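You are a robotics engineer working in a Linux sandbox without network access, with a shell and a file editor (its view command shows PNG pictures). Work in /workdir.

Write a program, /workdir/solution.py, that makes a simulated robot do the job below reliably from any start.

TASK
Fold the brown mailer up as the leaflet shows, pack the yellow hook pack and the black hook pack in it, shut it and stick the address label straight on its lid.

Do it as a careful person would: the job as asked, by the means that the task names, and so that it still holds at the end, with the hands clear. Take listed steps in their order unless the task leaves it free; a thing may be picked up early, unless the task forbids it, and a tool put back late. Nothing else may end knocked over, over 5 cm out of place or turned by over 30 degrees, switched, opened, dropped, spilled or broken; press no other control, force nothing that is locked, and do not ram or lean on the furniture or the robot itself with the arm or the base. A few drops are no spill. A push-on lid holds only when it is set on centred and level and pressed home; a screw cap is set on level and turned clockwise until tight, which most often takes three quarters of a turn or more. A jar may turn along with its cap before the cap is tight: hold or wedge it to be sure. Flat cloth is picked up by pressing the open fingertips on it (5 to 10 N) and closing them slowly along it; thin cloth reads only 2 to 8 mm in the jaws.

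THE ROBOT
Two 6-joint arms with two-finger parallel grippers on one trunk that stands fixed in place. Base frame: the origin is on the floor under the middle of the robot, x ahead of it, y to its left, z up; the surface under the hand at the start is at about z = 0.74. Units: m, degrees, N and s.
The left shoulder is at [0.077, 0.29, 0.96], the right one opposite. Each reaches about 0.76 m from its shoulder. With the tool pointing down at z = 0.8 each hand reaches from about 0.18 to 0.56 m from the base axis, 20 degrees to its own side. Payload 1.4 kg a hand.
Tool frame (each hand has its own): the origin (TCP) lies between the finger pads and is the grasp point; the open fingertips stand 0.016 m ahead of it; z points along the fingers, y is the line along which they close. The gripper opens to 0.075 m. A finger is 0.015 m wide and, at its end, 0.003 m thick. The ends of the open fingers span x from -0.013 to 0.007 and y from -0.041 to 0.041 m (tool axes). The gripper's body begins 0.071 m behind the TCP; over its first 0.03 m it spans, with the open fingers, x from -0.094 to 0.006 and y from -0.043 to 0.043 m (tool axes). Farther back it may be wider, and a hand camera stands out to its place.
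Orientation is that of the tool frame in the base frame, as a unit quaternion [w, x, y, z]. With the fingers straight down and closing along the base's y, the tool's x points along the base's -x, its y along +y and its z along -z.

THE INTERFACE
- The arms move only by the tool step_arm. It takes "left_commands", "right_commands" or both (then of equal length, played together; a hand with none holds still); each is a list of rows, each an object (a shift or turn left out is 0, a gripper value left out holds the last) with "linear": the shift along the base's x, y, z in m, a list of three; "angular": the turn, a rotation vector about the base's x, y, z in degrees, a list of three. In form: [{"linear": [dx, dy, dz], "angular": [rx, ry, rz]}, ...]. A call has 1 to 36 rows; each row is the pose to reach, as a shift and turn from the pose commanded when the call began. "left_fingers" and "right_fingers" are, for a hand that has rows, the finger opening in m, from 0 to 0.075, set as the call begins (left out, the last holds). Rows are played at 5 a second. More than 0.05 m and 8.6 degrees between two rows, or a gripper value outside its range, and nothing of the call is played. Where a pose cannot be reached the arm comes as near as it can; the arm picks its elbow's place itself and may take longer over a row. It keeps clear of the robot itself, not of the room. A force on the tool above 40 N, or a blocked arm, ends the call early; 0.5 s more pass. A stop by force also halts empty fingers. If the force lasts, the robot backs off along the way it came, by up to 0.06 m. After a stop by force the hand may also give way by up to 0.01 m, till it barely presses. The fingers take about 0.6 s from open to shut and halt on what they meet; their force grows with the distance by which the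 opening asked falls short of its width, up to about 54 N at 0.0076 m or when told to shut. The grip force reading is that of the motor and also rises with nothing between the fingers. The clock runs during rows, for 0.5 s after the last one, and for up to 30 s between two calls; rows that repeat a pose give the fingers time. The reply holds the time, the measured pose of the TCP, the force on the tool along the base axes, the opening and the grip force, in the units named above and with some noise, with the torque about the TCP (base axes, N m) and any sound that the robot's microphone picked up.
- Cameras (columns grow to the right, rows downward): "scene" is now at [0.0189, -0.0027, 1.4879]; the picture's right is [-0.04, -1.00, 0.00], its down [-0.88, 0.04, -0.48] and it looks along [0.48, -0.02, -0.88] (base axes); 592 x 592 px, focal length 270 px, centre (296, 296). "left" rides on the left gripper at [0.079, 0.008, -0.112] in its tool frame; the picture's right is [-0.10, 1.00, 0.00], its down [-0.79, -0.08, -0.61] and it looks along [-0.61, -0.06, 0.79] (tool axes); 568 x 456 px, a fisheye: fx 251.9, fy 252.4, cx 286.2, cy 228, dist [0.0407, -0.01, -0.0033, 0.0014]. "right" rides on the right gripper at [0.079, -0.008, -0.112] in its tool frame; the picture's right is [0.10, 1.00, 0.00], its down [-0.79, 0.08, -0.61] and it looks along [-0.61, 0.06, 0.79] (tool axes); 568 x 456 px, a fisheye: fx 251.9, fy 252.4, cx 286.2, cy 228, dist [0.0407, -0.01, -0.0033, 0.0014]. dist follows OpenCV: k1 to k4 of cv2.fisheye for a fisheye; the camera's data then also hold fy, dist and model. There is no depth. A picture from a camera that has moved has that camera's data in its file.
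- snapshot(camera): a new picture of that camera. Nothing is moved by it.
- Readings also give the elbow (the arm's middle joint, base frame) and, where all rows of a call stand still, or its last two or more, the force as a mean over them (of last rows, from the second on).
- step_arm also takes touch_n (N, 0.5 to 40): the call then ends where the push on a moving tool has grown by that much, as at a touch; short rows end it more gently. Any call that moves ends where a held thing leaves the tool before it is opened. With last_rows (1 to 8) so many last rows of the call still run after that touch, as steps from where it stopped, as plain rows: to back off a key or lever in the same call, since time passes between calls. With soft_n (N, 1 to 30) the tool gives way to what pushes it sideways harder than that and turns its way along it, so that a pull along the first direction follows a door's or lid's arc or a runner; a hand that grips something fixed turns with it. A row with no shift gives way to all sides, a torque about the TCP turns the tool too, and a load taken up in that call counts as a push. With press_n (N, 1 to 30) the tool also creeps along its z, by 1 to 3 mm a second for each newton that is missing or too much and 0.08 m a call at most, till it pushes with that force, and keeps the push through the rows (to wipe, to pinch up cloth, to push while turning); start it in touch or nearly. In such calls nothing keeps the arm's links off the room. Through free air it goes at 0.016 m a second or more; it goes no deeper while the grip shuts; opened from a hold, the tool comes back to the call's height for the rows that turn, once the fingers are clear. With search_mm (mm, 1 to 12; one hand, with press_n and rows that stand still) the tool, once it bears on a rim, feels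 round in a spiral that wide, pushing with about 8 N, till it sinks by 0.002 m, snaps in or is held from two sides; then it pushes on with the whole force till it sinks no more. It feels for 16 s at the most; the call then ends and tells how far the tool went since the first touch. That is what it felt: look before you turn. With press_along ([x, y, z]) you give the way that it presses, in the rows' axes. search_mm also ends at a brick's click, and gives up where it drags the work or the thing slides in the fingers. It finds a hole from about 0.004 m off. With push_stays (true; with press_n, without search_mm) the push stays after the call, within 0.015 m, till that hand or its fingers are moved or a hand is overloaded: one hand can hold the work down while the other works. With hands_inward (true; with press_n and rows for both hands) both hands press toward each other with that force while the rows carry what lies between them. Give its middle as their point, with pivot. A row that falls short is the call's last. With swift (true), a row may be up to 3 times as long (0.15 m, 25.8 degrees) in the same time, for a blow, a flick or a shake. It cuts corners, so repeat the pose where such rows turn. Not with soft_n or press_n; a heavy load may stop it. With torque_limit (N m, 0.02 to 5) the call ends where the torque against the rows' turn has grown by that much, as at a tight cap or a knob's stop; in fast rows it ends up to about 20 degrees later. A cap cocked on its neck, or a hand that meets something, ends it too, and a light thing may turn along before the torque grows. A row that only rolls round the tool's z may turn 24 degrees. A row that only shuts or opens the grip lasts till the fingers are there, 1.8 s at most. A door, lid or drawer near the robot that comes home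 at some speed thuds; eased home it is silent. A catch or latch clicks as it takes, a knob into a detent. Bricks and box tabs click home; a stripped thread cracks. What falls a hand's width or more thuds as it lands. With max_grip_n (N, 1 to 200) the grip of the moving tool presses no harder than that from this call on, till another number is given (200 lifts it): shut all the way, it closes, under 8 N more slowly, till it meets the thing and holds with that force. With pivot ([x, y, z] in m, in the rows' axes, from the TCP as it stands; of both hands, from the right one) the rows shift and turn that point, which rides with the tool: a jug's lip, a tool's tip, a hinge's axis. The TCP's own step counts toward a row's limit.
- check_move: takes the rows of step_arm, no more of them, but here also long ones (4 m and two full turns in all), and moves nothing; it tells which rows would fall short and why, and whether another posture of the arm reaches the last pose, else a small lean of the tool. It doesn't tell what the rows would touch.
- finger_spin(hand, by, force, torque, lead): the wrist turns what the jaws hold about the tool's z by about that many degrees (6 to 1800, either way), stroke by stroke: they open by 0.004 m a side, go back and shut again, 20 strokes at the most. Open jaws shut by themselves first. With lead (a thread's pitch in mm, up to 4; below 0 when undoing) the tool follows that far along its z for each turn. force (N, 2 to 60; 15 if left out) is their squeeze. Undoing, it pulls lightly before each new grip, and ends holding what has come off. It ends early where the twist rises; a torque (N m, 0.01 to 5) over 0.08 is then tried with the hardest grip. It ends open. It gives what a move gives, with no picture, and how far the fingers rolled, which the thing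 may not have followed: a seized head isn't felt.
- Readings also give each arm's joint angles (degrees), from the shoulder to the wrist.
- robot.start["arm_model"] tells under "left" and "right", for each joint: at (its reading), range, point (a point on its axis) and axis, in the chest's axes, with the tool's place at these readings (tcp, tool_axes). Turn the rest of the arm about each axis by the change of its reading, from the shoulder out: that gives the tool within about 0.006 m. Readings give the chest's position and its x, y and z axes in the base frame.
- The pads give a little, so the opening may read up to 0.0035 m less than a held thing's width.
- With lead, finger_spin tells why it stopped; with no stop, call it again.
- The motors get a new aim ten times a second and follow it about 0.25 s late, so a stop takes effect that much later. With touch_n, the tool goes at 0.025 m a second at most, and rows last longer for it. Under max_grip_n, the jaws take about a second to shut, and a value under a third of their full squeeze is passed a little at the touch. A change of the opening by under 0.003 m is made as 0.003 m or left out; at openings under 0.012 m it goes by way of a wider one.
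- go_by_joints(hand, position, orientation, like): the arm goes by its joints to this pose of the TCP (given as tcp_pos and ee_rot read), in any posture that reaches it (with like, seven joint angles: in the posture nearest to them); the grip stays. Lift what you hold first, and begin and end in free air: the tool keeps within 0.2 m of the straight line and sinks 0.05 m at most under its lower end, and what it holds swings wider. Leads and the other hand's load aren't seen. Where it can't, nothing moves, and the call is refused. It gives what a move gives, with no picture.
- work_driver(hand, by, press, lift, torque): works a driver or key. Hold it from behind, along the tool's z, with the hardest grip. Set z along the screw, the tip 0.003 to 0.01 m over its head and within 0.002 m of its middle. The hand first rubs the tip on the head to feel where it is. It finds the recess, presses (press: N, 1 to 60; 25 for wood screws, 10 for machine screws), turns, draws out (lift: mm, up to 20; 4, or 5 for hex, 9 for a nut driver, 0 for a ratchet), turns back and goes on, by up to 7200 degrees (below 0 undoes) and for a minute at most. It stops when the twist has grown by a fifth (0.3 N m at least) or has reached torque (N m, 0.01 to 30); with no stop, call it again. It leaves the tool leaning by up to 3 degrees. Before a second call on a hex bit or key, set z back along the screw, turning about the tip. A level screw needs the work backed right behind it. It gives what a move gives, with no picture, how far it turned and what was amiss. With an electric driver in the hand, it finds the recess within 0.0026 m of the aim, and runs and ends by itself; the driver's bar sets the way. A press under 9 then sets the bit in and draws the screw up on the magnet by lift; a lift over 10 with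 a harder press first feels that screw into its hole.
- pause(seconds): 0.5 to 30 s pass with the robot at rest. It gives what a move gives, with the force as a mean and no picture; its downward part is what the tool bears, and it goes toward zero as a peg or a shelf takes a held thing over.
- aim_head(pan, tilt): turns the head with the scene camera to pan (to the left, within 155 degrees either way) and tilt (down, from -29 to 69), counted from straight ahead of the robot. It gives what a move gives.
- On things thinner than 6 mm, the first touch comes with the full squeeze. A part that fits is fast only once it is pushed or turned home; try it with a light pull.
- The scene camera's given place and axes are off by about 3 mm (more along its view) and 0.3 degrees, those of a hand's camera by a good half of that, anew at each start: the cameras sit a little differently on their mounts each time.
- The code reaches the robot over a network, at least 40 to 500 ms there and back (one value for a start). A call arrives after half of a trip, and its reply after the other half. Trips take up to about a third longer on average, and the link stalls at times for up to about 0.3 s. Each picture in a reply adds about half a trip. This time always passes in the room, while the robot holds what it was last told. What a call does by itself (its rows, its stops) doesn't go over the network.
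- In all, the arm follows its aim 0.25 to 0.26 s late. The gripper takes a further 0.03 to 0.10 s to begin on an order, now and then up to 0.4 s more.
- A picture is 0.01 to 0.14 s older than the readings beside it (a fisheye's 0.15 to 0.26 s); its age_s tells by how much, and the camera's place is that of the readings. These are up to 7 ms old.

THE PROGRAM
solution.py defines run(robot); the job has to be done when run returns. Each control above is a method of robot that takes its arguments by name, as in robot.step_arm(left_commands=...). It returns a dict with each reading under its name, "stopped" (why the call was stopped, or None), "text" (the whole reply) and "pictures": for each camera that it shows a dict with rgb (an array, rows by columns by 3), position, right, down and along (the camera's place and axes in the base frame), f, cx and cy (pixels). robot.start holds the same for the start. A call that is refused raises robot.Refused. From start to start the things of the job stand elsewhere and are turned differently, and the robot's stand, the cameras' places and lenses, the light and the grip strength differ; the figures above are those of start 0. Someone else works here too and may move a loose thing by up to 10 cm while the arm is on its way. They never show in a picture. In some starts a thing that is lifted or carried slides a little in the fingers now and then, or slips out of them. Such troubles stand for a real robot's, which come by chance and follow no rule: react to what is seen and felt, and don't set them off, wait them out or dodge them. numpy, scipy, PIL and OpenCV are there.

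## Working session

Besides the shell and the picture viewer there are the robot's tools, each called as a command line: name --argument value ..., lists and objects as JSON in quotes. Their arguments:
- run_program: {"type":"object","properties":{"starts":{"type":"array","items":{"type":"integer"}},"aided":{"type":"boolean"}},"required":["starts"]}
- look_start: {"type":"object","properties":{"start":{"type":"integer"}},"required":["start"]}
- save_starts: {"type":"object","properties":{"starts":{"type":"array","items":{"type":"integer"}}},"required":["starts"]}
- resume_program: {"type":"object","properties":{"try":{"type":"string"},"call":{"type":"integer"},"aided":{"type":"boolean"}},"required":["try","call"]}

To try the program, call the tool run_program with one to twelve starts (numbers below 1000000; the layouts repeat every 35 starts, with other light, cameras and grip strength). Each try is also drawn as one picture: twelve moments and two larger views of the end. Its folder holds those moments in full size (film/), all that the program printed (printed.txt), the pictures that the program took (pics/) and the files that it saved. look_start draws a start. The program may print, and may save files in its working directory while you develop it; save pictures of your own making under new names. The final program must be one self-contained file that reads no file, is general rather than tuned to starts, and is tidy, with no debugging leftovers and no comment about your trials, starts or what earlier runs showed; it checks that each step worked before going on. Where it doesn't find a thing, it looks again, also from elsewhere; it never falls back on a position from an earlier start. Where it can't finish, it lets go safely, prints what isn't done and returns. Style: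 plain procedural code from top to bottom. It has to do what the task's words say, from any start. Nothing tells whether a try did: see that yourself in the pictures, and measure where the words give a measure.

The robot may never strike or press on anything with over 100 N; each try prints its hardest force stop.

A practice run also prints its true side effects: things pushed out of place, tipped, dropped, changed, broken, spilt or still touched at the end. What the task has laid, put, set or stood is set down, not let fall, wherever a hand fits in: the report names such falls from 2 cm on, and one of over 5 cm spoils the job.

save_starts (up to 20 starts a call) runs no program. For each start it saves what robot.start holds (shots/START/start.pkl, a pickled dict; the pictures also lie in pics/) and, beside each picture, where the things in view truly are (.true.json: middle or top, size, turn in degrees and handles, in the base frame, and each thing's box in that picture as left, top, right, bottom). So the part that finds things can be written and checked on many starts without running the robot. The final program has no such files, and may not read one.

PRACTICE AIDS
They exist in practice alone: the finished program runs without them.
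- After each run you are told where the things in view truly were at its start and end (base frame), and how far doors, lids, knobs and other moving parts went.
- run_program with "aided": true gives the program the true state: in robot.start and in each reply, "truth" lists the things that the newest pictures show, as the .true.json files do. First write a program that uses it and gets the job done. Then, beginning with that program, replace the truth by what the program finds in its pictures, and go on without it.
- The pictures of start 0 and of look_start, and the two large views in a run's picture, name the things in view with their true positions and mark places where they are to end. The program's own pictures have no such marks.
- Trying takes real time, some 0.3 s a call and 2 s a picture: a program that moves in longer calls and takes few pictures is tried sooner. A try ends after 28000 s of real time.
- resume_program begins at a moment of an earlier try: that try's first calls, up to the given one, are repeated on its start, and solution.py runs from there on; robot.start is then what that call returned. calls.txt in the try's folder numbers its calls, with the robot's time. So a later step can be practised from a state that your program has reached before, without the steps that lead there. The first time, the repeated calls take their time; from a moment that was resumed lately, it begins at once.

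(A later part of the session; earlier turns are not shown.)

View /workdir/dev/m.png

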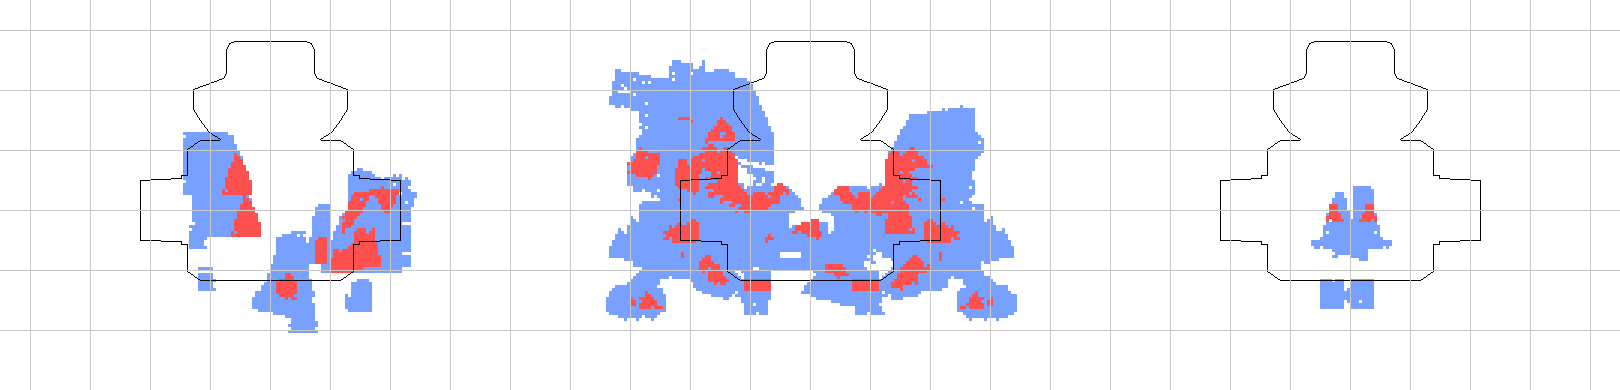

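```bash
cd /workdir; ls; ls src dev; wc -l src/*.py; cat src/a_base.py src/b_motion.py
```

```text
dev
pics
runs
shots
solution.py
src
src_old
start0
dev:
att.py
build.py
cal0.pkl
cal7.pkl
cam.py
col.py
col2.py
dry.py
errmodel.py
fitcal.py
fric.py
harness.py
k0.py
k1.py
lib.py
m.png
m0.png
m1.png
m2.png
plans.py
poses.pkl
rec.py
show.py
spheres.pkl
stiff.py
t_blank.py
t_col.py
t_low.py
t_map.py
t_map2.py
t_map3.py
t_table.py
t_things.py
t_things2.py
t_track.py
t_wall.py
tab.py
x1.py
x10.py
x11.py
x12.py
x13.py
x14.py
x15.py
x16.py
x17.py
x18.py
x19.py
x2.py
x20.py
x3.py
x4.py
x5.py
x5_walls.py
x6.py
x7.py
x8.py
x9.py
x_cal.py

src:
a_base.py
b_motion.py
c_camera.py
d_blank.py
e_setup.py
f_model.py
g_things.py
h_fold.py
i_walls.py
j_packs.py
k_lid.py
l_label.py
  174 src/a_base.py
  184 src/b_motion.py
  172 src/c_camera.py
   96 src/d_blank.py
   43 src/e_setup.py
   72 src/f_model.py
   90 src/g_things.py
  229 src/h_fold.py
  105 src/i_walls.py
   46 src/j_packs.py
   67 src/k_lid.py
   62 src/l_label.py
 1340 total
import math

import cv2
import numpy as np
from scipy.optimize import least_squares, minimize
from scipy.spatial.transform import Rotation

HANDS = ("left", "right")
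SIDE = {"left": 1.0, "right": -1.0}
TABLE = 0.74
S = {}


class Failed(Exception):
    """A step that could not be done."""


def require(condition, trouble):
    if not condition:
        raise Failed(trouble)


def other(hand):
    return "left" if hand == "right" else "right"


# ---------------------------------------------------------------- poses

def vec(*a):
    return np.array(a, float)


def unit(v):
    return np.asarray(v, float) / np.linalg.norm(v)


def turn(rotvec_deg):
    return cv2.Rodrigues(np.radians(np.array(rotvec_deg, float)))[0]


def rx(a):
    c, s = math.cos(math.radians(a)), math.sin(math.radians(a))
    return np.array([[1, 0, 0], [0, c, -s], [0, s, c]])


def ry(a):
    c, s = math.cos(math.radians(a)), math.sin(math.radians(a))
    return np.array([[c, 0, s], [0, 1, 0], [-s, 0, c]])


def rz(a):
    c, s = math.cos(math.radians(a)), math.sin(math.radians(a))
    return np.array([[c, -s, 0], [s, c, 0], [0, 0, 1]])


def rotvec(R):
    return Rotation.from_matrix(R).as_rotvec(degrees=True)


def pose(R=np.eye(3), p=(0, 0, 0)):
    T = np.eye(4)
    T[:3, :3], T[:3, 3] = R, p
    return T


def inv(T):
    return pose(T[:3, :3].T, -T[:3, :3].T @ T[:3, 3])


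def apply(T, points):
    return np.asarray(points, float) @ T[:3, :3].T + T[:3, 3]


def shifted(T, d):
    return pose(T[:3, :3], T[:3, 3] + d)


def raised(T, height):
    return shifted(T, (0, 0, height))


def backed(T, length):
    return shifted(T, -length * T[:3, 2])


def nudged(T, x):
    """A pose on the table, moved by x: millimetres along its x and y, and degrees about its z."""
    return T @ pose(rz(x[2]), (x[0] / 1000, x[1] / 1000, 0))


def on_table(x, y, yaw):
    return pose(rz(yaw), (x, y, TABLE))


def yaw_of(T):
    return np.degrees(np.arctan2(T[1, 0], T[0, 0]))


def distance(A, B):
    return np.linalg.norm(A[:3, 3] - B[:3, 3])


def angle_between(A, B):
    return np.linalg.norm(rotvec(B[:3, :3] @ A[:3, :3].T))


def between(A, B, f):
    return pose(turn(f * rotvec(B[:3, :3] @ A[:3, :3].T)) @ A[:3, :3], A[:3, 3] + f * (B[:3, 3] - A[:3, 3]))


def facing(pointing, side):
    """The rotation with its z along pointing and its x toward side."""
    z = unit(pointing)
    x = unit(np.asarray(side, float) - z * (z @ np.asarray(side, float)))
    return np.stack([x, np.cross(z, x), z], 1)


DOWN = ry(180)

# ---------------------------------------------------------------- the arms' geometry

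LIMITS = np.array([[-148, 173], [-88, 118], [2, 175], [-88, 88], [2, 178], [-118, 118]], float)
UPPER, FORE, FORE_BEND = 0.264, np.hypot(0.245, 0.06), np.degrees(np.arctan2(0.06, 0.245))
WRIST = 0.074
WRIST_TO_TCP = vec(0.044, 0, 0.1663)


def arm_frames(hand, q):
    """Frames of the upper arm, forearm, wrist link, wrist centre and tool at the joint angles q."""
    s = SIDE[hand]
    shoulder = pose(rz(-s * q[0]), (0.06, 0.3 * s, 0.96)) @ pose(ry(q[1]), (0.02, 0, 0))
    elbow = shoulder @ pose(ry(q[2] - 90), (0, 0, UPPER))
    link = elbow @ pose(ry(q[3] - 90), (0.245, 0, 0.06))
    wrist = link @ pose(rx(s * (q[4] - 90)), (0, 0, -WRIST))
    tool = wrist @ pose(rz(s * q[5]) @ DOWN) @ pose(p=WRIST_TO_TCP)
    return shoulder, elbow, link, wrist, tool


def joints_for(hand, T):
    """Joint angles for a tool pose, and how far (degrees) they keep from their limits; below 0: out of reach."""
    s = SIDE[hand]
    centre = T[:3, 3] - T[:3, :3] @ WRIST_TO_TCP - vec(0.06, 0.3 * s, 0.96)
    heading = np.degrees(np.arctan2(centre[1], centre[0]))
    R = rz(-heading) @ T[:3, :3] @ DOWN.T
    pitch = np.degrees(np.arctan2(R[0, 2], R[2, 2]))
    lean = np.degrees(np.arcsin(np.clip(-R[1, 2], -1, 1)))
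    roll = np.degrees(np.arctan2(R[1, 0], R[1, 1]))
    x = np.hypot(centre[0], centre[1]) - 0.02 + WRIST * np.sin(np.radians(pitch))
    z = centre[2] + WRIST * np.cos(np.radians(pitch))
    cosine = (x * x + z * z - UPPER ** 2 - FORE ** 2) / (2 * UPPER * FORE)
    bend = np.arccos(np.clip(cosine, -1, 1))
    q2 = np.degrees(np.arctan2(x, z) - np.arctan2(FORE * np.sin(bend), UPPER + FORE * np.cos(bend)))
    q3 = np.degrees(bend) + FORE_BEND
    q = vec(-s * heading, q2, q3, pitch + 180 - q2 - q3, 90 + s * lean, s * roll)
    margin = min(np.min(q - LIMITS[:, 0]), np.min(LIMITS[:, 1] - q), np.degrees(bend) - 12 - 100 * max(0, cosine - 1))
    return q, margin


def arm_balls(hand, q):
    """Centres and radii of balls that enclose an arm and its hand."""
    shoulder, elbow, link, wrist, tool = arm_frames(hand, q)
    upper = [apply(shoulder, (0, 0, z)) for z in (0, 0.07, 0.13, 0.2, UPPER)]
    fore = [apply(elbow, (x, 0, 0.06)) for x in (0.06, 0.11, 0.16, 0.2, 0.245)]
    gripper = apply(tool, [(-0.044, 0, -0.125), (-0.044, 0, -0.08), (-0.04, 0, -0.04), (0, 0, -0.01), (0.08, 0, -0.112), (0.035, 0, -0.12)])
    return np.vstack(upper + fore + [link[:3, 3], wrist[:3, 3], gripper]), np.r_[[0.06] * 5, [0.05] * 6, 0.04, 0.04, 0.07, 0.06, 0.05, 0.03, 0.03]


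def read_pose(reply, hand):
    return pose(Rotation.from_quat(np.roll(reply[hand + "_ee_rot"], -1)).as_matrix(), reply[hand + "_tcp_pos"])


def read_joints(reply, hand):
    return np.delete(np.array(reply[hand + "_joint angles"], float), 2)


# ---------------------------------------------------------------- moving

FRICTION = vec(0.2, 0.68, 0.38, 0.33, 0.34, 0.36)
STIFFNESS = np.radians([80, 80, 80, 10, 10, 10]) / 1.17
TIP = vec(0.0015, 0, 0.016)
PLATE = (0.162, 0.856)


def small(x):
    return pose(turn(x[:3]), np.asarray(x[3:6]) / 1000)


def true_pose(hand, q, error=None):
    """Where the tool really is at the read joint angles q, by the arm's calibration."""
    x = S["error"][hand] if error is None else error
    foot = pose(p=(0.06, 0.3 * SIDE[hand], 0.96))
    sag = np.zeros(6)
    frames = arm_frames(hand, q)
    weight = np.cross(frames[3][:3, 2], [0, 0, 1])
    sag[3], sag[4] = x[18] * weight @ frames[2][:3, 1], x[19] * SIDE[hand] * weight @ frames[2][:3, 0]
    return foot @ small(x[6:12]) @ inv(foot) @ arm_frames(hand, q + x[:6] + sag)[4] @ small(x[12:18])


def motor_joints(hand, T):
    """The joint readings at which the tool really is at T, and their margin to the limits."""
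    M = T
    for _ in range(5):
        q, margin = joints_for(hand, M)
        now = true_pose(hand, q)
        M = arm_frames(hand, q)[4]
        M = pose(T[:3, :3] @ now[:3, :3].T @ M[:3, :3], M[:3, 3] + T[:3, 3] - now[:3, 3])
    return joints_for(hand, M)


def wind_up(hand, q, force):
    """How far (degrees) the soft joints must be aimed past q for the fingertips to push with this force."""
    if not np.any(force):
        return np.zeros(6)
    tips = [apply(arm_frames(hand, q + step)[4], TIP) for step in np.vstack([np.zeros(6), 0.01 * np.eye(6)])]
    return (tips[1:] - tips[0]) @ force / np.radians(0.01) / STIFFNESS


def tool(hand):
    """The tool's pose. A part of the joints' give under a push does not show in their readings."""
    q = joints_for(hand, read_pose(S["reply"], hand))[0]
    return true_pose(hand, q - 0.145 * wind_up(hand, q, S["push"][hand]))


def opening(hand):
    return S["reply"][hand + "_gripper_width"]


def begin(robot):
    S.update(robot=robot, reply=robot.start, clicks=0, error={h: np.zeros(20) for h in HANDS})
    S["command"] = {h: read_pose(robot.start, h) for h in HANDS}
    S["aim"] = dict(S["command"])
    S["lag"] = {h: np.zeros(6) for h in HANDS}
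    S["push"] = {h: np.zeros(3) for h in HANDS}
    S["gain"], S["head error"] = {c: np.ones(3, np.float32) for c in robot.start["pictures"]}, np.eye(4)
    S["mount"] = {h: inv(S["command"][h]) @ camera_pose(robot.start["pictures"][h]) for h in HANDS}


def play(commands, **options):
    """Sends motor poses, row by row, and keeps track of what is commanded."""
    for hand, poses in commands.items():
        C = S["command"][hand]
        options[hand + "_commands"] = [{"linear": (T[:3, 3] - C[:3, 3]).tolist(),
                                        "angular": rotvec(T[:3, :3] @ C[:3, :3].T).tolist()} for T in poses]
    reply = S["reply"] = S["robot"].step_arm(**options)
    S["clicks"] += reply["text"].count("click")
    for hand, poses in commands.items():
        S["command"][hand] = poses[-1]
        if reply["stopped"] or hand + " hand out of reach" in reply["text"]:
            S["command"][hand] = read_pose(reply, hand)
            S["lag"][hand], S["push"][hand] = np.zeros(6), np.zeros(3)
            S["aim"][hand] = tool(hand)
    require(not reply["stopped"], f"a move was cut short: {reply['stopped']}")


def move(paths, speed=0.15, fingers=None, rest=0, **options):
    """Moves one or both tools in step through their ways: lists of poses, or of (pose, force to push with)."""
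    ways = {}
    for hand, path in paths.items():
        steps = [step if isinstance(step, tuple) else (step, np.zeros(3)) for step in (path if isinstance(path, list) else [path])]
        ways[hand] = [(S["aim"][hand], S["push"][hand])] + [(T, np.asarray(force, float)) for T, force in steps]
    legs = max(len(way) for way in ways.values())
    ways = {h: way + [way[-1]] * (legs - len(way)) for h, way in ways.items()}
    spin = min(36, 15 + 200 * speed)
    times = [0]
    for i in range(legs - 1):
        times.append(times[-1] + 1e-4 + max(max(
            distance(way[i][0], way[i + 1][0]) / speed, angle_between(way[i][0], way[i + 1][0]) / spin,
            np.linalg.norm((way[i + 1][1] - way[i][1]) * [3, 3, 1]) / 20) for way in ways.values()))
    marks = [0]
    for b in times[1:]:
        if b - marks[-1] >= 0.15 or b == times[-1]:
            marks += list(np.linspace(marks[-1], b, 1 + int(np.ceil((b - marks[-1]) / 0.2)))[1:])
    rows = {h: [] for h in ways}
    for hand, way in ways.items():
        before = motor_joints(hand, way[0][0])[0]
        for f in np.interp(marks[1:], times, range(legs)):
            i = min(int(f), legs - 2)
            (A, a), (B, b) = way[i:i + 2]
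            q, margin = motor_joints(hand, between(A, B, f - i))
            require(margin > -8, f"the {hand} arm cannot reach its pose")
            S["lag"][hand] = np.clip(S["lag"][hand] + 4 * (q - before), -FRICTION, FRICTION)
            before = q
            q = q + S["lag"][hand] + wind_up(hand, q, a + (f - i) * (b - a))
            rows[hand].append(arm_frames(hand, np.clip(q, LIMITS[:, 0] + 1, LIMITS[:, 1] - 1))[4])
        rows[hand] += [rows[hand][-1]] * rest
    for hand, way in ways.items():
        S["aim"][hand], S["push"][hand] = way[-1]
    rows = thin_out(rows)
    options.update({h + "_fingers": w for h, w in (fingers or {}).items()})
    for i in range(0, len(next(iter(rows.values()))), 36):
        play({h: r[i:i + 36] for h, r in rows.items()}, **options)


def swing(hand, A, B):
    """A way from pose A to pose B through free air that the joints can follow: a list of poses."""
    straight = [between(A, B, f) for f in np.linspace(0, 1, 9)[1:]]
    a, b = motor_joints(hand, A)[0], motor_joints(hand, B)[0]
    if all(motor_joints(hand, T)[1] > 0 for T in straight[:-1]) and abs(a[5] - b[5]) < 150:
        return straight
    way = [true_pose(hand, a + f * (b - a)) for f in np.linspace(0, 1, 9)[1:-1]]
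    return [shifted(T, [0, 0, max(0, U[2, 3] - T[2, 3])]) for T, U in zip(way, straight)] + [B]


def thin_out(rows):
    """Puts in rows where a step would be longer than the robot takes."""
    out = {h: [S["command"][h]] for h in rows}
    for i in range(len(next(iter(rows.values())))):
        n = 1 + int(max(max(distance(r[i], out[h][-1]) / 0.048, angle_between(r[i], out[h][-1]) / 8.4) for h, r in rows.items()))
        for h, r in rows.items():
            out[h] += [between(out[h][-1], r[i], k / n) for k in range(1, n + 1)]
    return {h: r[1:] for h, r in out.items()}


def settle(*hands, within=0.001):
    """Takes out what friction has left between aim and place."""
    for _ in range(2):
        rows = {}
        for hand in hands:
            if distance(tool(hand), S["aim"][hand]) > within:
                aim = motor_joints(hand, S["aim"][hand])[0]
                now = joints_for(hand, read_pose(S["reply"], hand))[0]
                lead = joints_for(hand, S["command"][hand])[0] - now
                off = aim - now
                lead = np.where(np.abs(off) < 0.08, lead, np.where(lead * off > 0, lead, 0.7 * FRICTION * np.sign(off)))
                S["lag"][hand] = np.clip(lead, -1.6 * FRICTION, 1.6 * FRICTION)
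                q = np.clip(aim + S["lag"][hand], LIMITS[:, 0] + 1, LIMITS[:, 1] - 1)
                rows[hand] = [arm_frames(hand, q)[4]] * 2
        if not rows:
            return
        play(thin_out(rows))


def grip(widths, rows=4, **options):
    options.update({h + "_fingers": w for h, w in widths.items()})
    play({h: [S["command"][h]] * rows for h in widths}, **options)



def hand_pose(tip, pointing=(0, 0, -1), camera_side=(-1, 0, 0), point=TIP):
    """The tool pose that puts a point of the tool at tip, fingers along pointing, hand camera to camera_side."""
    R = facing(pointing, camera_side)
    return pose(R, np.asarray(tip, float) - R @ point)


def go(hand, T, width=None):
    """Takes a hand through free air to a pose."""
    move({hand: swing(hand, S["aim"][hand], T)}, speed=0.22, fingers=None if width is None else {hand: width})


def hop(hand, T, over=0.085, width=None):
    """Takes a hand to a pose by way of a height above the table, with its fingertips."""
    high = lambda A: raised(A, max(0, TABLE + over - apply(A, TIP)[2]))
    start = high(S["aim"][hand])
    move({hand: [start] + swing(hand, start, high(T)) + [T]}, speed=0.22, fingers=None if width is None else {hand: width})


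def park(*hands):
    move({h: swing(h, S["aim"][h], pose(DOWN, (0.29, 0.32 * SIDE[h], 0.99))) for h in hands}, speed=0.22)
```

```bash
cd /workdir; cat src/c_camera.py src/d_blank.py src/e_setup.py
```

```text
# ---------------------------------------------------------------- cameras

def camera_pose(picture):
    u, _, vt = np.linalg.svd(np.stack([picture["right"], picture["down"], picture["along"]], 1))
    return pose(u @ vt, picture["position"])


def developed(raw, camera):
    """A picture with the camera's calibrated pose under "pose" and its colours, freed of their cast, under "colour"."""
    picture = dict(raw, pose=camera_pose(raw))
    if camera == "scene":
        picture["pose"] = picture["pose"] @ S["head error"]
    else:
        picture["joints"] = joints_for(camera, picture["pose"] @ inv(S["mount"][camera]))[0]
        picture["pose"] = true_pose(camera, picture["joints"]) @ S["mount"][camera]
    picture["colour"] = cv2.GaussianBlur(raw["rgb"].astype(np.float32), (0, 0), 0.7) * S["gain"][camera]
    return picture


def look(camera):
    return developed(S["robot"].snapshot(camera=camera)["pictures"][camera], camera)


def without_arms(picture, reply):
    """The scene picture with the robot's arms blacked out."""
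    colour = picture["colour"].copy()
    for hand in HANDS:
        for centre, radius in zip(*arm_balls(hand, read_joints(reply, hand))):
            depth = apply(inv(picture["pose"]), centre)[2]
            if depth > 0.1:
                cv2.circle(colour, [int(c) for c in project(picture, centre)], int(1.15 * radius * picture["f"] / depth), 0, -1)
    return dict(picture, colour=colour)


def is_seen(rgb):
    return cv2.erode((rgb.sum(-1) > 1).astype(np.float32), np.ones((5, 5)))


def project(picture, points, camera=None):
    c = apply(inv(picture["pose"] if camera is None else camera), points)
    if "dist" not in picture:
        return c[..., :2] / np.maximum(c[..., 2:], 1e-3) * picture["f"] + [picture["cx"], picture["cy"]]
    r = np.hypot(c[..., 0], c[..., 1]) + 1e-12
    angle = np.arctan2(r, c[..., 2])
    scale = angle * np.polyval(list(picture["dist"][::-1]) + [1], angle * angle) / r
    return c[..., :2] * scale[..., None] * [picture["f"], picture["fy"]] + [picture["cx"], picture["cy"]]


def sample(image, uv):
    uv = np.asarray(uv, np.float32)
    return cv2.remap(image, uv[..., 0], uv[..., 1], cv2.INTER_LINEAR)


def plan_view(picture, frame, xs, ys):
    """The picture as seen square onto the plane z = 0 of a frame; rows run along xs, columns along ys."""
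    grid = np.stack(np.broadcast_arrays(xs[:, None], ys[None, :], 0.0), -1)
    return sample(picture["colour"], project(picture, apply(frame, grid)))


def redness(rgb):
    """Above 0 on card, well below 0 on the table top, about 0 on the robot."""
    return (rgb[..., 0] - rgb[..., 1]) / (rgb.sum(-1) + 30)


def warmth(rgb):
    return (rgb[..., 0] - rgb[..., 2]) / (rgb.sum(-1) + 30)


def ramp(value, start, end):
    return np.clip((value - start) / (end - start), 0, 1)


def is_table(rgb):
    return np.minimum(ramp(redness(rgb), -0.025, -0.065), ramp(warmth(rgb), -0.01, -0.05))


def is_yellow(rgb):
    return ramp((np.minimum(rgb[..., 0], rgb[..., 1]) - rgb[..., 2]) / (rgb.sum(-1) + 30), 0.135, 0.175)


def is_card(rgb):
    return ramp(warmth(rgb), 0.025, 0.065) * (1 - is_yellow(rgb))


def card_vote(rgb):
    return is_card(rgb) - 0.85 * is_table(rgb) - 0.15 * (1 - is_card(rgb))


def balance_colours():
    """Finds the scene camera's cast from the robot's grey base plate, and the hand cameras' from the table top."""
    pictures = {c: developed(raw, c) for c, raw in S["robot"].start["pictures"].items()}
    plate = plan_view(pictures["scene"], pose(p=(0, 0, PLATE[1])), np.linspace(0.06, 0.14, 9), np.linspace(-0.2, 0.2, 41))
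    grey = np.mean(plate[plate.sum(-1) < 1.2 * np.median(plate.sum(-1))], 0)
    S["gain"]["scene"] = grey.mean() / grey
    tops = {}
    for camera, picture in pictures.items():
        rgb = plan_view(picture, on_table(0, 0, 0), np.arange(0.2, 0.8, 0.005), np.arange(-0.4, 0.6, 0.005)) * S["gain"][camera]
        tops[camera] = np.median(rgb[(redness(rgb) < -0.06) & (warmth(rgb) < -0.03)], 0)
    S["table colour"] = tops["scene"]
    for hand in HANDS:
        gain = tops["scene"] / tops[hand]
        S["gain"][hand] = gain / gain.mean()


# ---------------------------------------------------------------- finding shapes in pictures

def search_outline(picture, vote_of, outline, height, yaws, cell):
    """Seeks a flat shape that lies at a height above the table. Gives its pose and how well it fits, up to 1."""
    xs, ys = [np.arange(-size - 0.02, size + 0.02, cell) for size in S["table size"]]
    rgb = plan_view(picture, raised(S["table"], height), xs, ys)
    half = int(np.linalg.norm(outline, axis=1).max() / cell) + 5
    vote = np.pad(vote_of(rgb) * is_seen(rgb), half).astype(np.float32)
    best, best_pose = -np.inf, None
    for yaw in yaws:
        shape = np.zeros((2 * half + 1, 2 * half + 1), np.uint8)
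        corners = (outline @ rz(yaw)[:2, :2].T)[:, ::-1] / cell + half
        cv2.fillPoly(shape, [np.round(corners * 16).astype(np.int32)], 1, shift=4)
        rim = cv2.dilate(shape, np.ones((9, 9), np.uint8)) - shape
        weights = (shape / shape.sum() - rim / rim.sum()).astype(np.float32) / 2
        _, score, _, (j, i) = cv2.minMaxLoc(cv2.matchTemplate(vote, weights, cv2.TM_CCORR))
        if score > best:
            best, best_pose = score, S["table"] @ pose(rz(yaw), (xs[i], ys[j], 0))
    return best_pose, best


def gaze(picture, centre, radius, size=400):
    """The part of a picture around a point, as a pinhole camera sees it, and the function that projects into it."""
    eye = picture["pose"][:3, 3]
    frame = pose(facing(centre - eye, picture["pose"][:3, 0]), eye)
    f = size / 2 * max(0.7, np.linalg.norm(centre - eye) / radius)
    steps = (np.arange(size) - size / 2) / f
    rays = np.stack(np.broadcast_arrays(steps[None, :], steps[:, None], 1.0), -1)

    def pixels(points):
        c = (points - eye) @ frame[:3, :3]
        return c[:, :2] / np.maximum(c[:, 2:], 0.01) * f + size / 2

    return sample(picture["colour"], project(picture, apply(frame, rays))), pixels


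def silhouette(solids, pixels, shape):
    mask = np.zeros(shape, np.uint8)
    for corners in solids:
        cv2.fillConvexPoly(mask, cv2.convexHull(np.round(pixels(corners) * 16).astype(np.int32)), 1, shift=4)
    return mask


def fit_solids(pictures, vote_of, centre, radius, solids_of, spread):
    """Finds the numbers x, each about within its spread, at which the convex solids solids_of(x) cover most votes.
    Also gives how well they then agree with the pictures, from -1 to 1."""
    views = [((vote_of(rgb) * is_seen(rgb)).astype(np.float32), pixels) for rgb, pixels in (gaze(p, centre, radius) for p in pictures)]

    def loss(y):
        solids, total = solids_of(y * spread), 4 * y @ y
        for vote, pixels in views:
            mask = silhouette(solids, pixels, vote.shape)
            total -= cv2.mean(vote, mask)[0] * cv2.countNonZero(mask)
        return total

    y = np.zeros(len(spread))
    for step in (1, -0.6, 0.25):
        y = minimize(loss, y, method="Nelder-Mead", options=dict(
            initial_simplex=y + step * np.vstack([0 * y, np.eye(len(y))]), xatol=0.02, fatol=3, maxfev=60 * len(y))).x
    agreement = []
    for vote, pixels in views:
        mask = silhouette(solids_of(y * spread), pixels, vote.shape)
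        inner, outer = cv2.erode(mask, np.ones((15, 15))), cv2.dilate(mask, np.ones((15, 15)))
        clear = np.where(np.abs(vote) > 0.5, np.sign(vote), 0) * (outer - inner) * (2.0 * mask - 1)
        agreement.append(clear.sum() / (np.abs(clear).sum() + 50))
    return y * spread, np.mean(agreement)

# ---------------------------------------------------------------- the flat blank
# The mailer's frame: origin under the middle of its floor, x toward the lid, y to the left, z up.

CARD = 0.003
HALF_OUTLINE = np.array([
    (-117.5, 12), (-117.5, 85), (-116, 85), (-116, 116), (-101, 138), (-63, 138), (-57.5, 138), (-57.5, 149),
    (-52.5, 149), (-49.5, 216), (49.5, 216), (52.5, 149), (57.5, 149), (57.5, 138), (63, 138), (101, 138),
    (116, 116), (116, 85), (119, 83), (130, 102), (145, 114), (168, 128), (201, 128), (219.5, 78), (227.5, 73),
    (267, 73), (278, 69), (282, 58), (282, 0)]) / 1000
OUTLINE = np.vstack([HALF_OUTLINE, HALF_OUTLINE[::-1] * [1, -1]])


def edge_points(polygon, step=0.004):
    """Points along the long sides of a clockwise polygon, with their outward normals."""
    points, normals = [], []
    for a, b in zip(polygon, np.roll(polygon, -1, 0)):
        length = np.linalg.norm(b - a)
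        for t in np.arange(0.004, length - 0.003, step) if length > 0.012 else []:
            points.append([*(a + (b - a) * t / length), CARD])
            normals.append([(a[1] - b[1]) / length, (b[0] - a[0]) / length, 0])
    return np.array(points), np.array(normals)


def find_edges(picture, camera, points, normals, reach):
    """Seeks the step from card to table across each point; gives which were found, where, and the normals."""
    uv = project(picture, points, camera)
    along = project(picture, points + 1e-4 * np.cross(normals, [0, 0, 1]), camera) - uv
    across = np.c_[-along[:, 1], along[:, 0]] / np.linalg.norm(along, axis=1, keepdims=True)
    across *= np.sign(np.sum(across * (project(picture, points + 1e-4 * normals, camera) - uv), 1))[:, None]
    steps = np.arange(-reach - 6, reach + 6.1, 0.5)
    line = sample(picture["colour"], uv[:, None] + steps[None, :, None] * across[:, None])
    red = redness(line)
    fall = (line[:, 10:-14, 0] - line[:, 14:-10, 0]) * ((red[:, 4:-20] > 0.02) & (red[:, 24:] < -0.05))
    i, k = np.arange(len(uv)), np.clip(fall.argmax(1), 1, fall.shape[1] - 2)
    a, b, c = fall[i, k - 1], fall[i, k], fall[i, k + 1]
    found = (b > 8) & (a > 0) & (c > 0) & (b >= a) & (b >= c)
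    t = steps[12 + k] + 0.25 * (a - c) / np.minimum(a - 2 * b + c, -1e-6)
    return found, uv + t[:, None] * across, across


def fit_outline(picture, camera_of, count, reaches, stiffness):
    """Fits count numbers, which give the camera's pose in the mailer's frame, to the blank's outline."""
    points, normals = edge_points(OUTLINE)
    x = np.zeros(count)
    for reach in reaches:
        found, at, across = find_edges(picture, camera_of(x), points, normals, reach)
        if found.sum() < 40:
            return x, 0
        start = x
        fit = least_squares(lambda y: np.r_[
            np.sum((project(picture, points[found], camera_of(y)) - at[found]) * across[found], 1),
            (y - start) * (0.5 if reach > 15 else 0.02), y * stiffness], x, loss="cauchy", f_scale=reach / 4)
        x = fit.x
    return x, int(np.sum(np.abs(fit.fun[:found.sum()]) < 1))


def find_blank(picture):
    """The pose of the flat blank in a scene picture, or None."""
    rough, _ = search_outline(picture, card_vote, OUTLINE, CARD, range(-180, 180, 3), 0.006)
    x, hits = fit_outline(picture, lambda x: inv(nudged(rough, x)) @ picture["pose"], 3, (6, 4, 3, 2), 0)
    return nudged(rough, x) if hits > 120 else None


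def calibrate_head(picture, blank):
    """Corrects the scene camera's pose so that the blank has its true size and shape on the table."""
    x, hits = fit_outline(picture, lambda x: inv(blank) @ picture["pose"] @ small(x), 6, (3, 2, 2),
                          vec(2, 2, 2, 0.2, 0.2, 0.1))
    if hits > 120:
        S["head error"] = S["head error"] @ small(x)


def sight_blank(hand, blank):
    """Measures the tool's true pose from a picture of the blank and adds it to the arm's calibration."""
    picture = look(hand)
    guess = inv(blank) @ picture["pose"]
    camera_of = lambda x: pose(turn(x[:3]) @ guess[:3, :3], guess[:3, 3] + x[3:] / 1000)
    sights = S.setdefault("sights", {h: [] for h in HANDS})[hand]
    x, hits = fit_outline(picture, camera_of, 6, (60, 40, 30, 20, 12, 6, 4, 3)[3 * (len(sights) > 1):], 0)
    if hits < 70:
        return False
    sights.append((picture["joints"], blank @ camera_of(x) @ inv(S["mount"][hand])))
    spread = vec(1, 1.5, 1.5, 5, 4, 3, 0.7, 0.7, 0.7, 12, 8, 4, 0.4, 0.4, 0.7, 2.5, 2.5, 2.5, 0.6, 0.6)
    usual = np.r_[np.zeros(18), 0.6, 0.6]

    def misfit(error):
        out = [(error - usual) / spread]
        for q, seen in sights:
            T = true_pose(hand, q, error)
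            out += [rotvec(T[:3, :3] @ seen[:3, :3].T) / 0.35, (T[:3, 3] - seen[:3, 3]) / 0.001]
        return np.concatenate(out)

    S["error"][hand] = least_squares(misfit, S["error"][hand], loss="soft_l1", f_scale=2, max_nfev=8).x
    S["aim"][hand] = tool(hand)
    return True



# ---------------------------------------------------------------- getting ready

def ease(hand, T):
    """How far a pose keeps from the joints' limits and the arm from the base plate and the table's left end, where a
    wall may stand; in degrees, or centimetres. Below 0 the pose is not to be had."""
    q, margin = joints_for(hand, T)
    centres, radii = arm_balls(hand, q)
    plate = np.maximum(centres[10:, 0] - PLATE[0], centres[10:, 2] - PLATE[1]) - 0.8 * radii[10:]
    x, y, _ = apply(inv(S["table"]), centres).T
    wall = np.maximum(S["table size"][1] - 0.1 - y, np.minimum(x + S["table size"][0] - 0.06, S["table size"][1] - y)) - radii
    return min(margin, 500 * plate.min() + 3, 500 * wall[5:].min() + 3)


def calibrate_arm(hand, count=8):
    """Sights the flat blank with a hand's camera from several postures."""
    s, blank = SIDE[hand], S["box"]
    centre = blank[:3, 3]
    toward = np.degrees(np.arctan2(centre[1] - 0.3 * s, centre[0] - 0.06))
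    for dx, dy, height, yaw, pitch, lean in ((0, 0.04, 0.13, 0, 0, 0), (-0.08, 0.1, 0.08, -30, -25, 0),
                                             (-0.04, -0.05, 0.07, 70, 0, -25), (0.08, 0, 0.07, 90, -10, 20),
                                             (0.1, 0.06, 0.08, 0, -30, 20), (0.06, 0.1, 0.07, -80, -10, -20),
                                             (-0.06, 0.06, 0.06, -60, 10, 20), (0, 0.06, 0.1, 20, 10, -15))[:count]:
        R = rz(toward) @ ry(pitch) @ rx(s * lean) @ rz(s * yaw) @ DOWN
        T = pose(R, centre + vec(dx, s * dy, height))
        if ease(hand, T) > 3:
            move({hand: swing(hand, S["aim"][hand], T)}, speed=0.2, rest=1)
            sight_blank(hand, blank)


def drag(hand, goal):
    """Presses the open fingertips on the blank and slides it toward the goal pose, turning it by 70 degrees at most."""
    spot = pose(p=(0.03, 0, CARD))
    share = min(1, 70 / (angle_between(S["box"], goal) + 1))
    track_of = [between(S["box"] @ spot, goal @ spot, f) for f in np.linspace(0, share, 7)]
    way = max(([T @ hand_pose((0, 0, 0), camera_side=rz(a)[:, 0]) for T in track_of] for a in range(0, 360, 15)),
              key=lambda way: min(ease(hand, T) for T in way[::3]) - 0.01 * angle_between(way[0], S["aim"][hand]))
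    shift, down = way[-1][:3, 3] - way[0][:3, 3], vec(0, 0, -6)
    pull = 2.5 * shift / (np.linalg.norm(shift) + 0.004)
    hop(hand, raised(way[0], 0.025), 0.1, 0.075)
    move({hand: [way[0], (way[0], down)] + [(T, down + pull) for T in way[1:]] + [(way[-1], down), way[-1], raised(way[-1], 0.06)]}, speed=0.08)
    S["box"] = track_of[-1] @ inv(spot)
```

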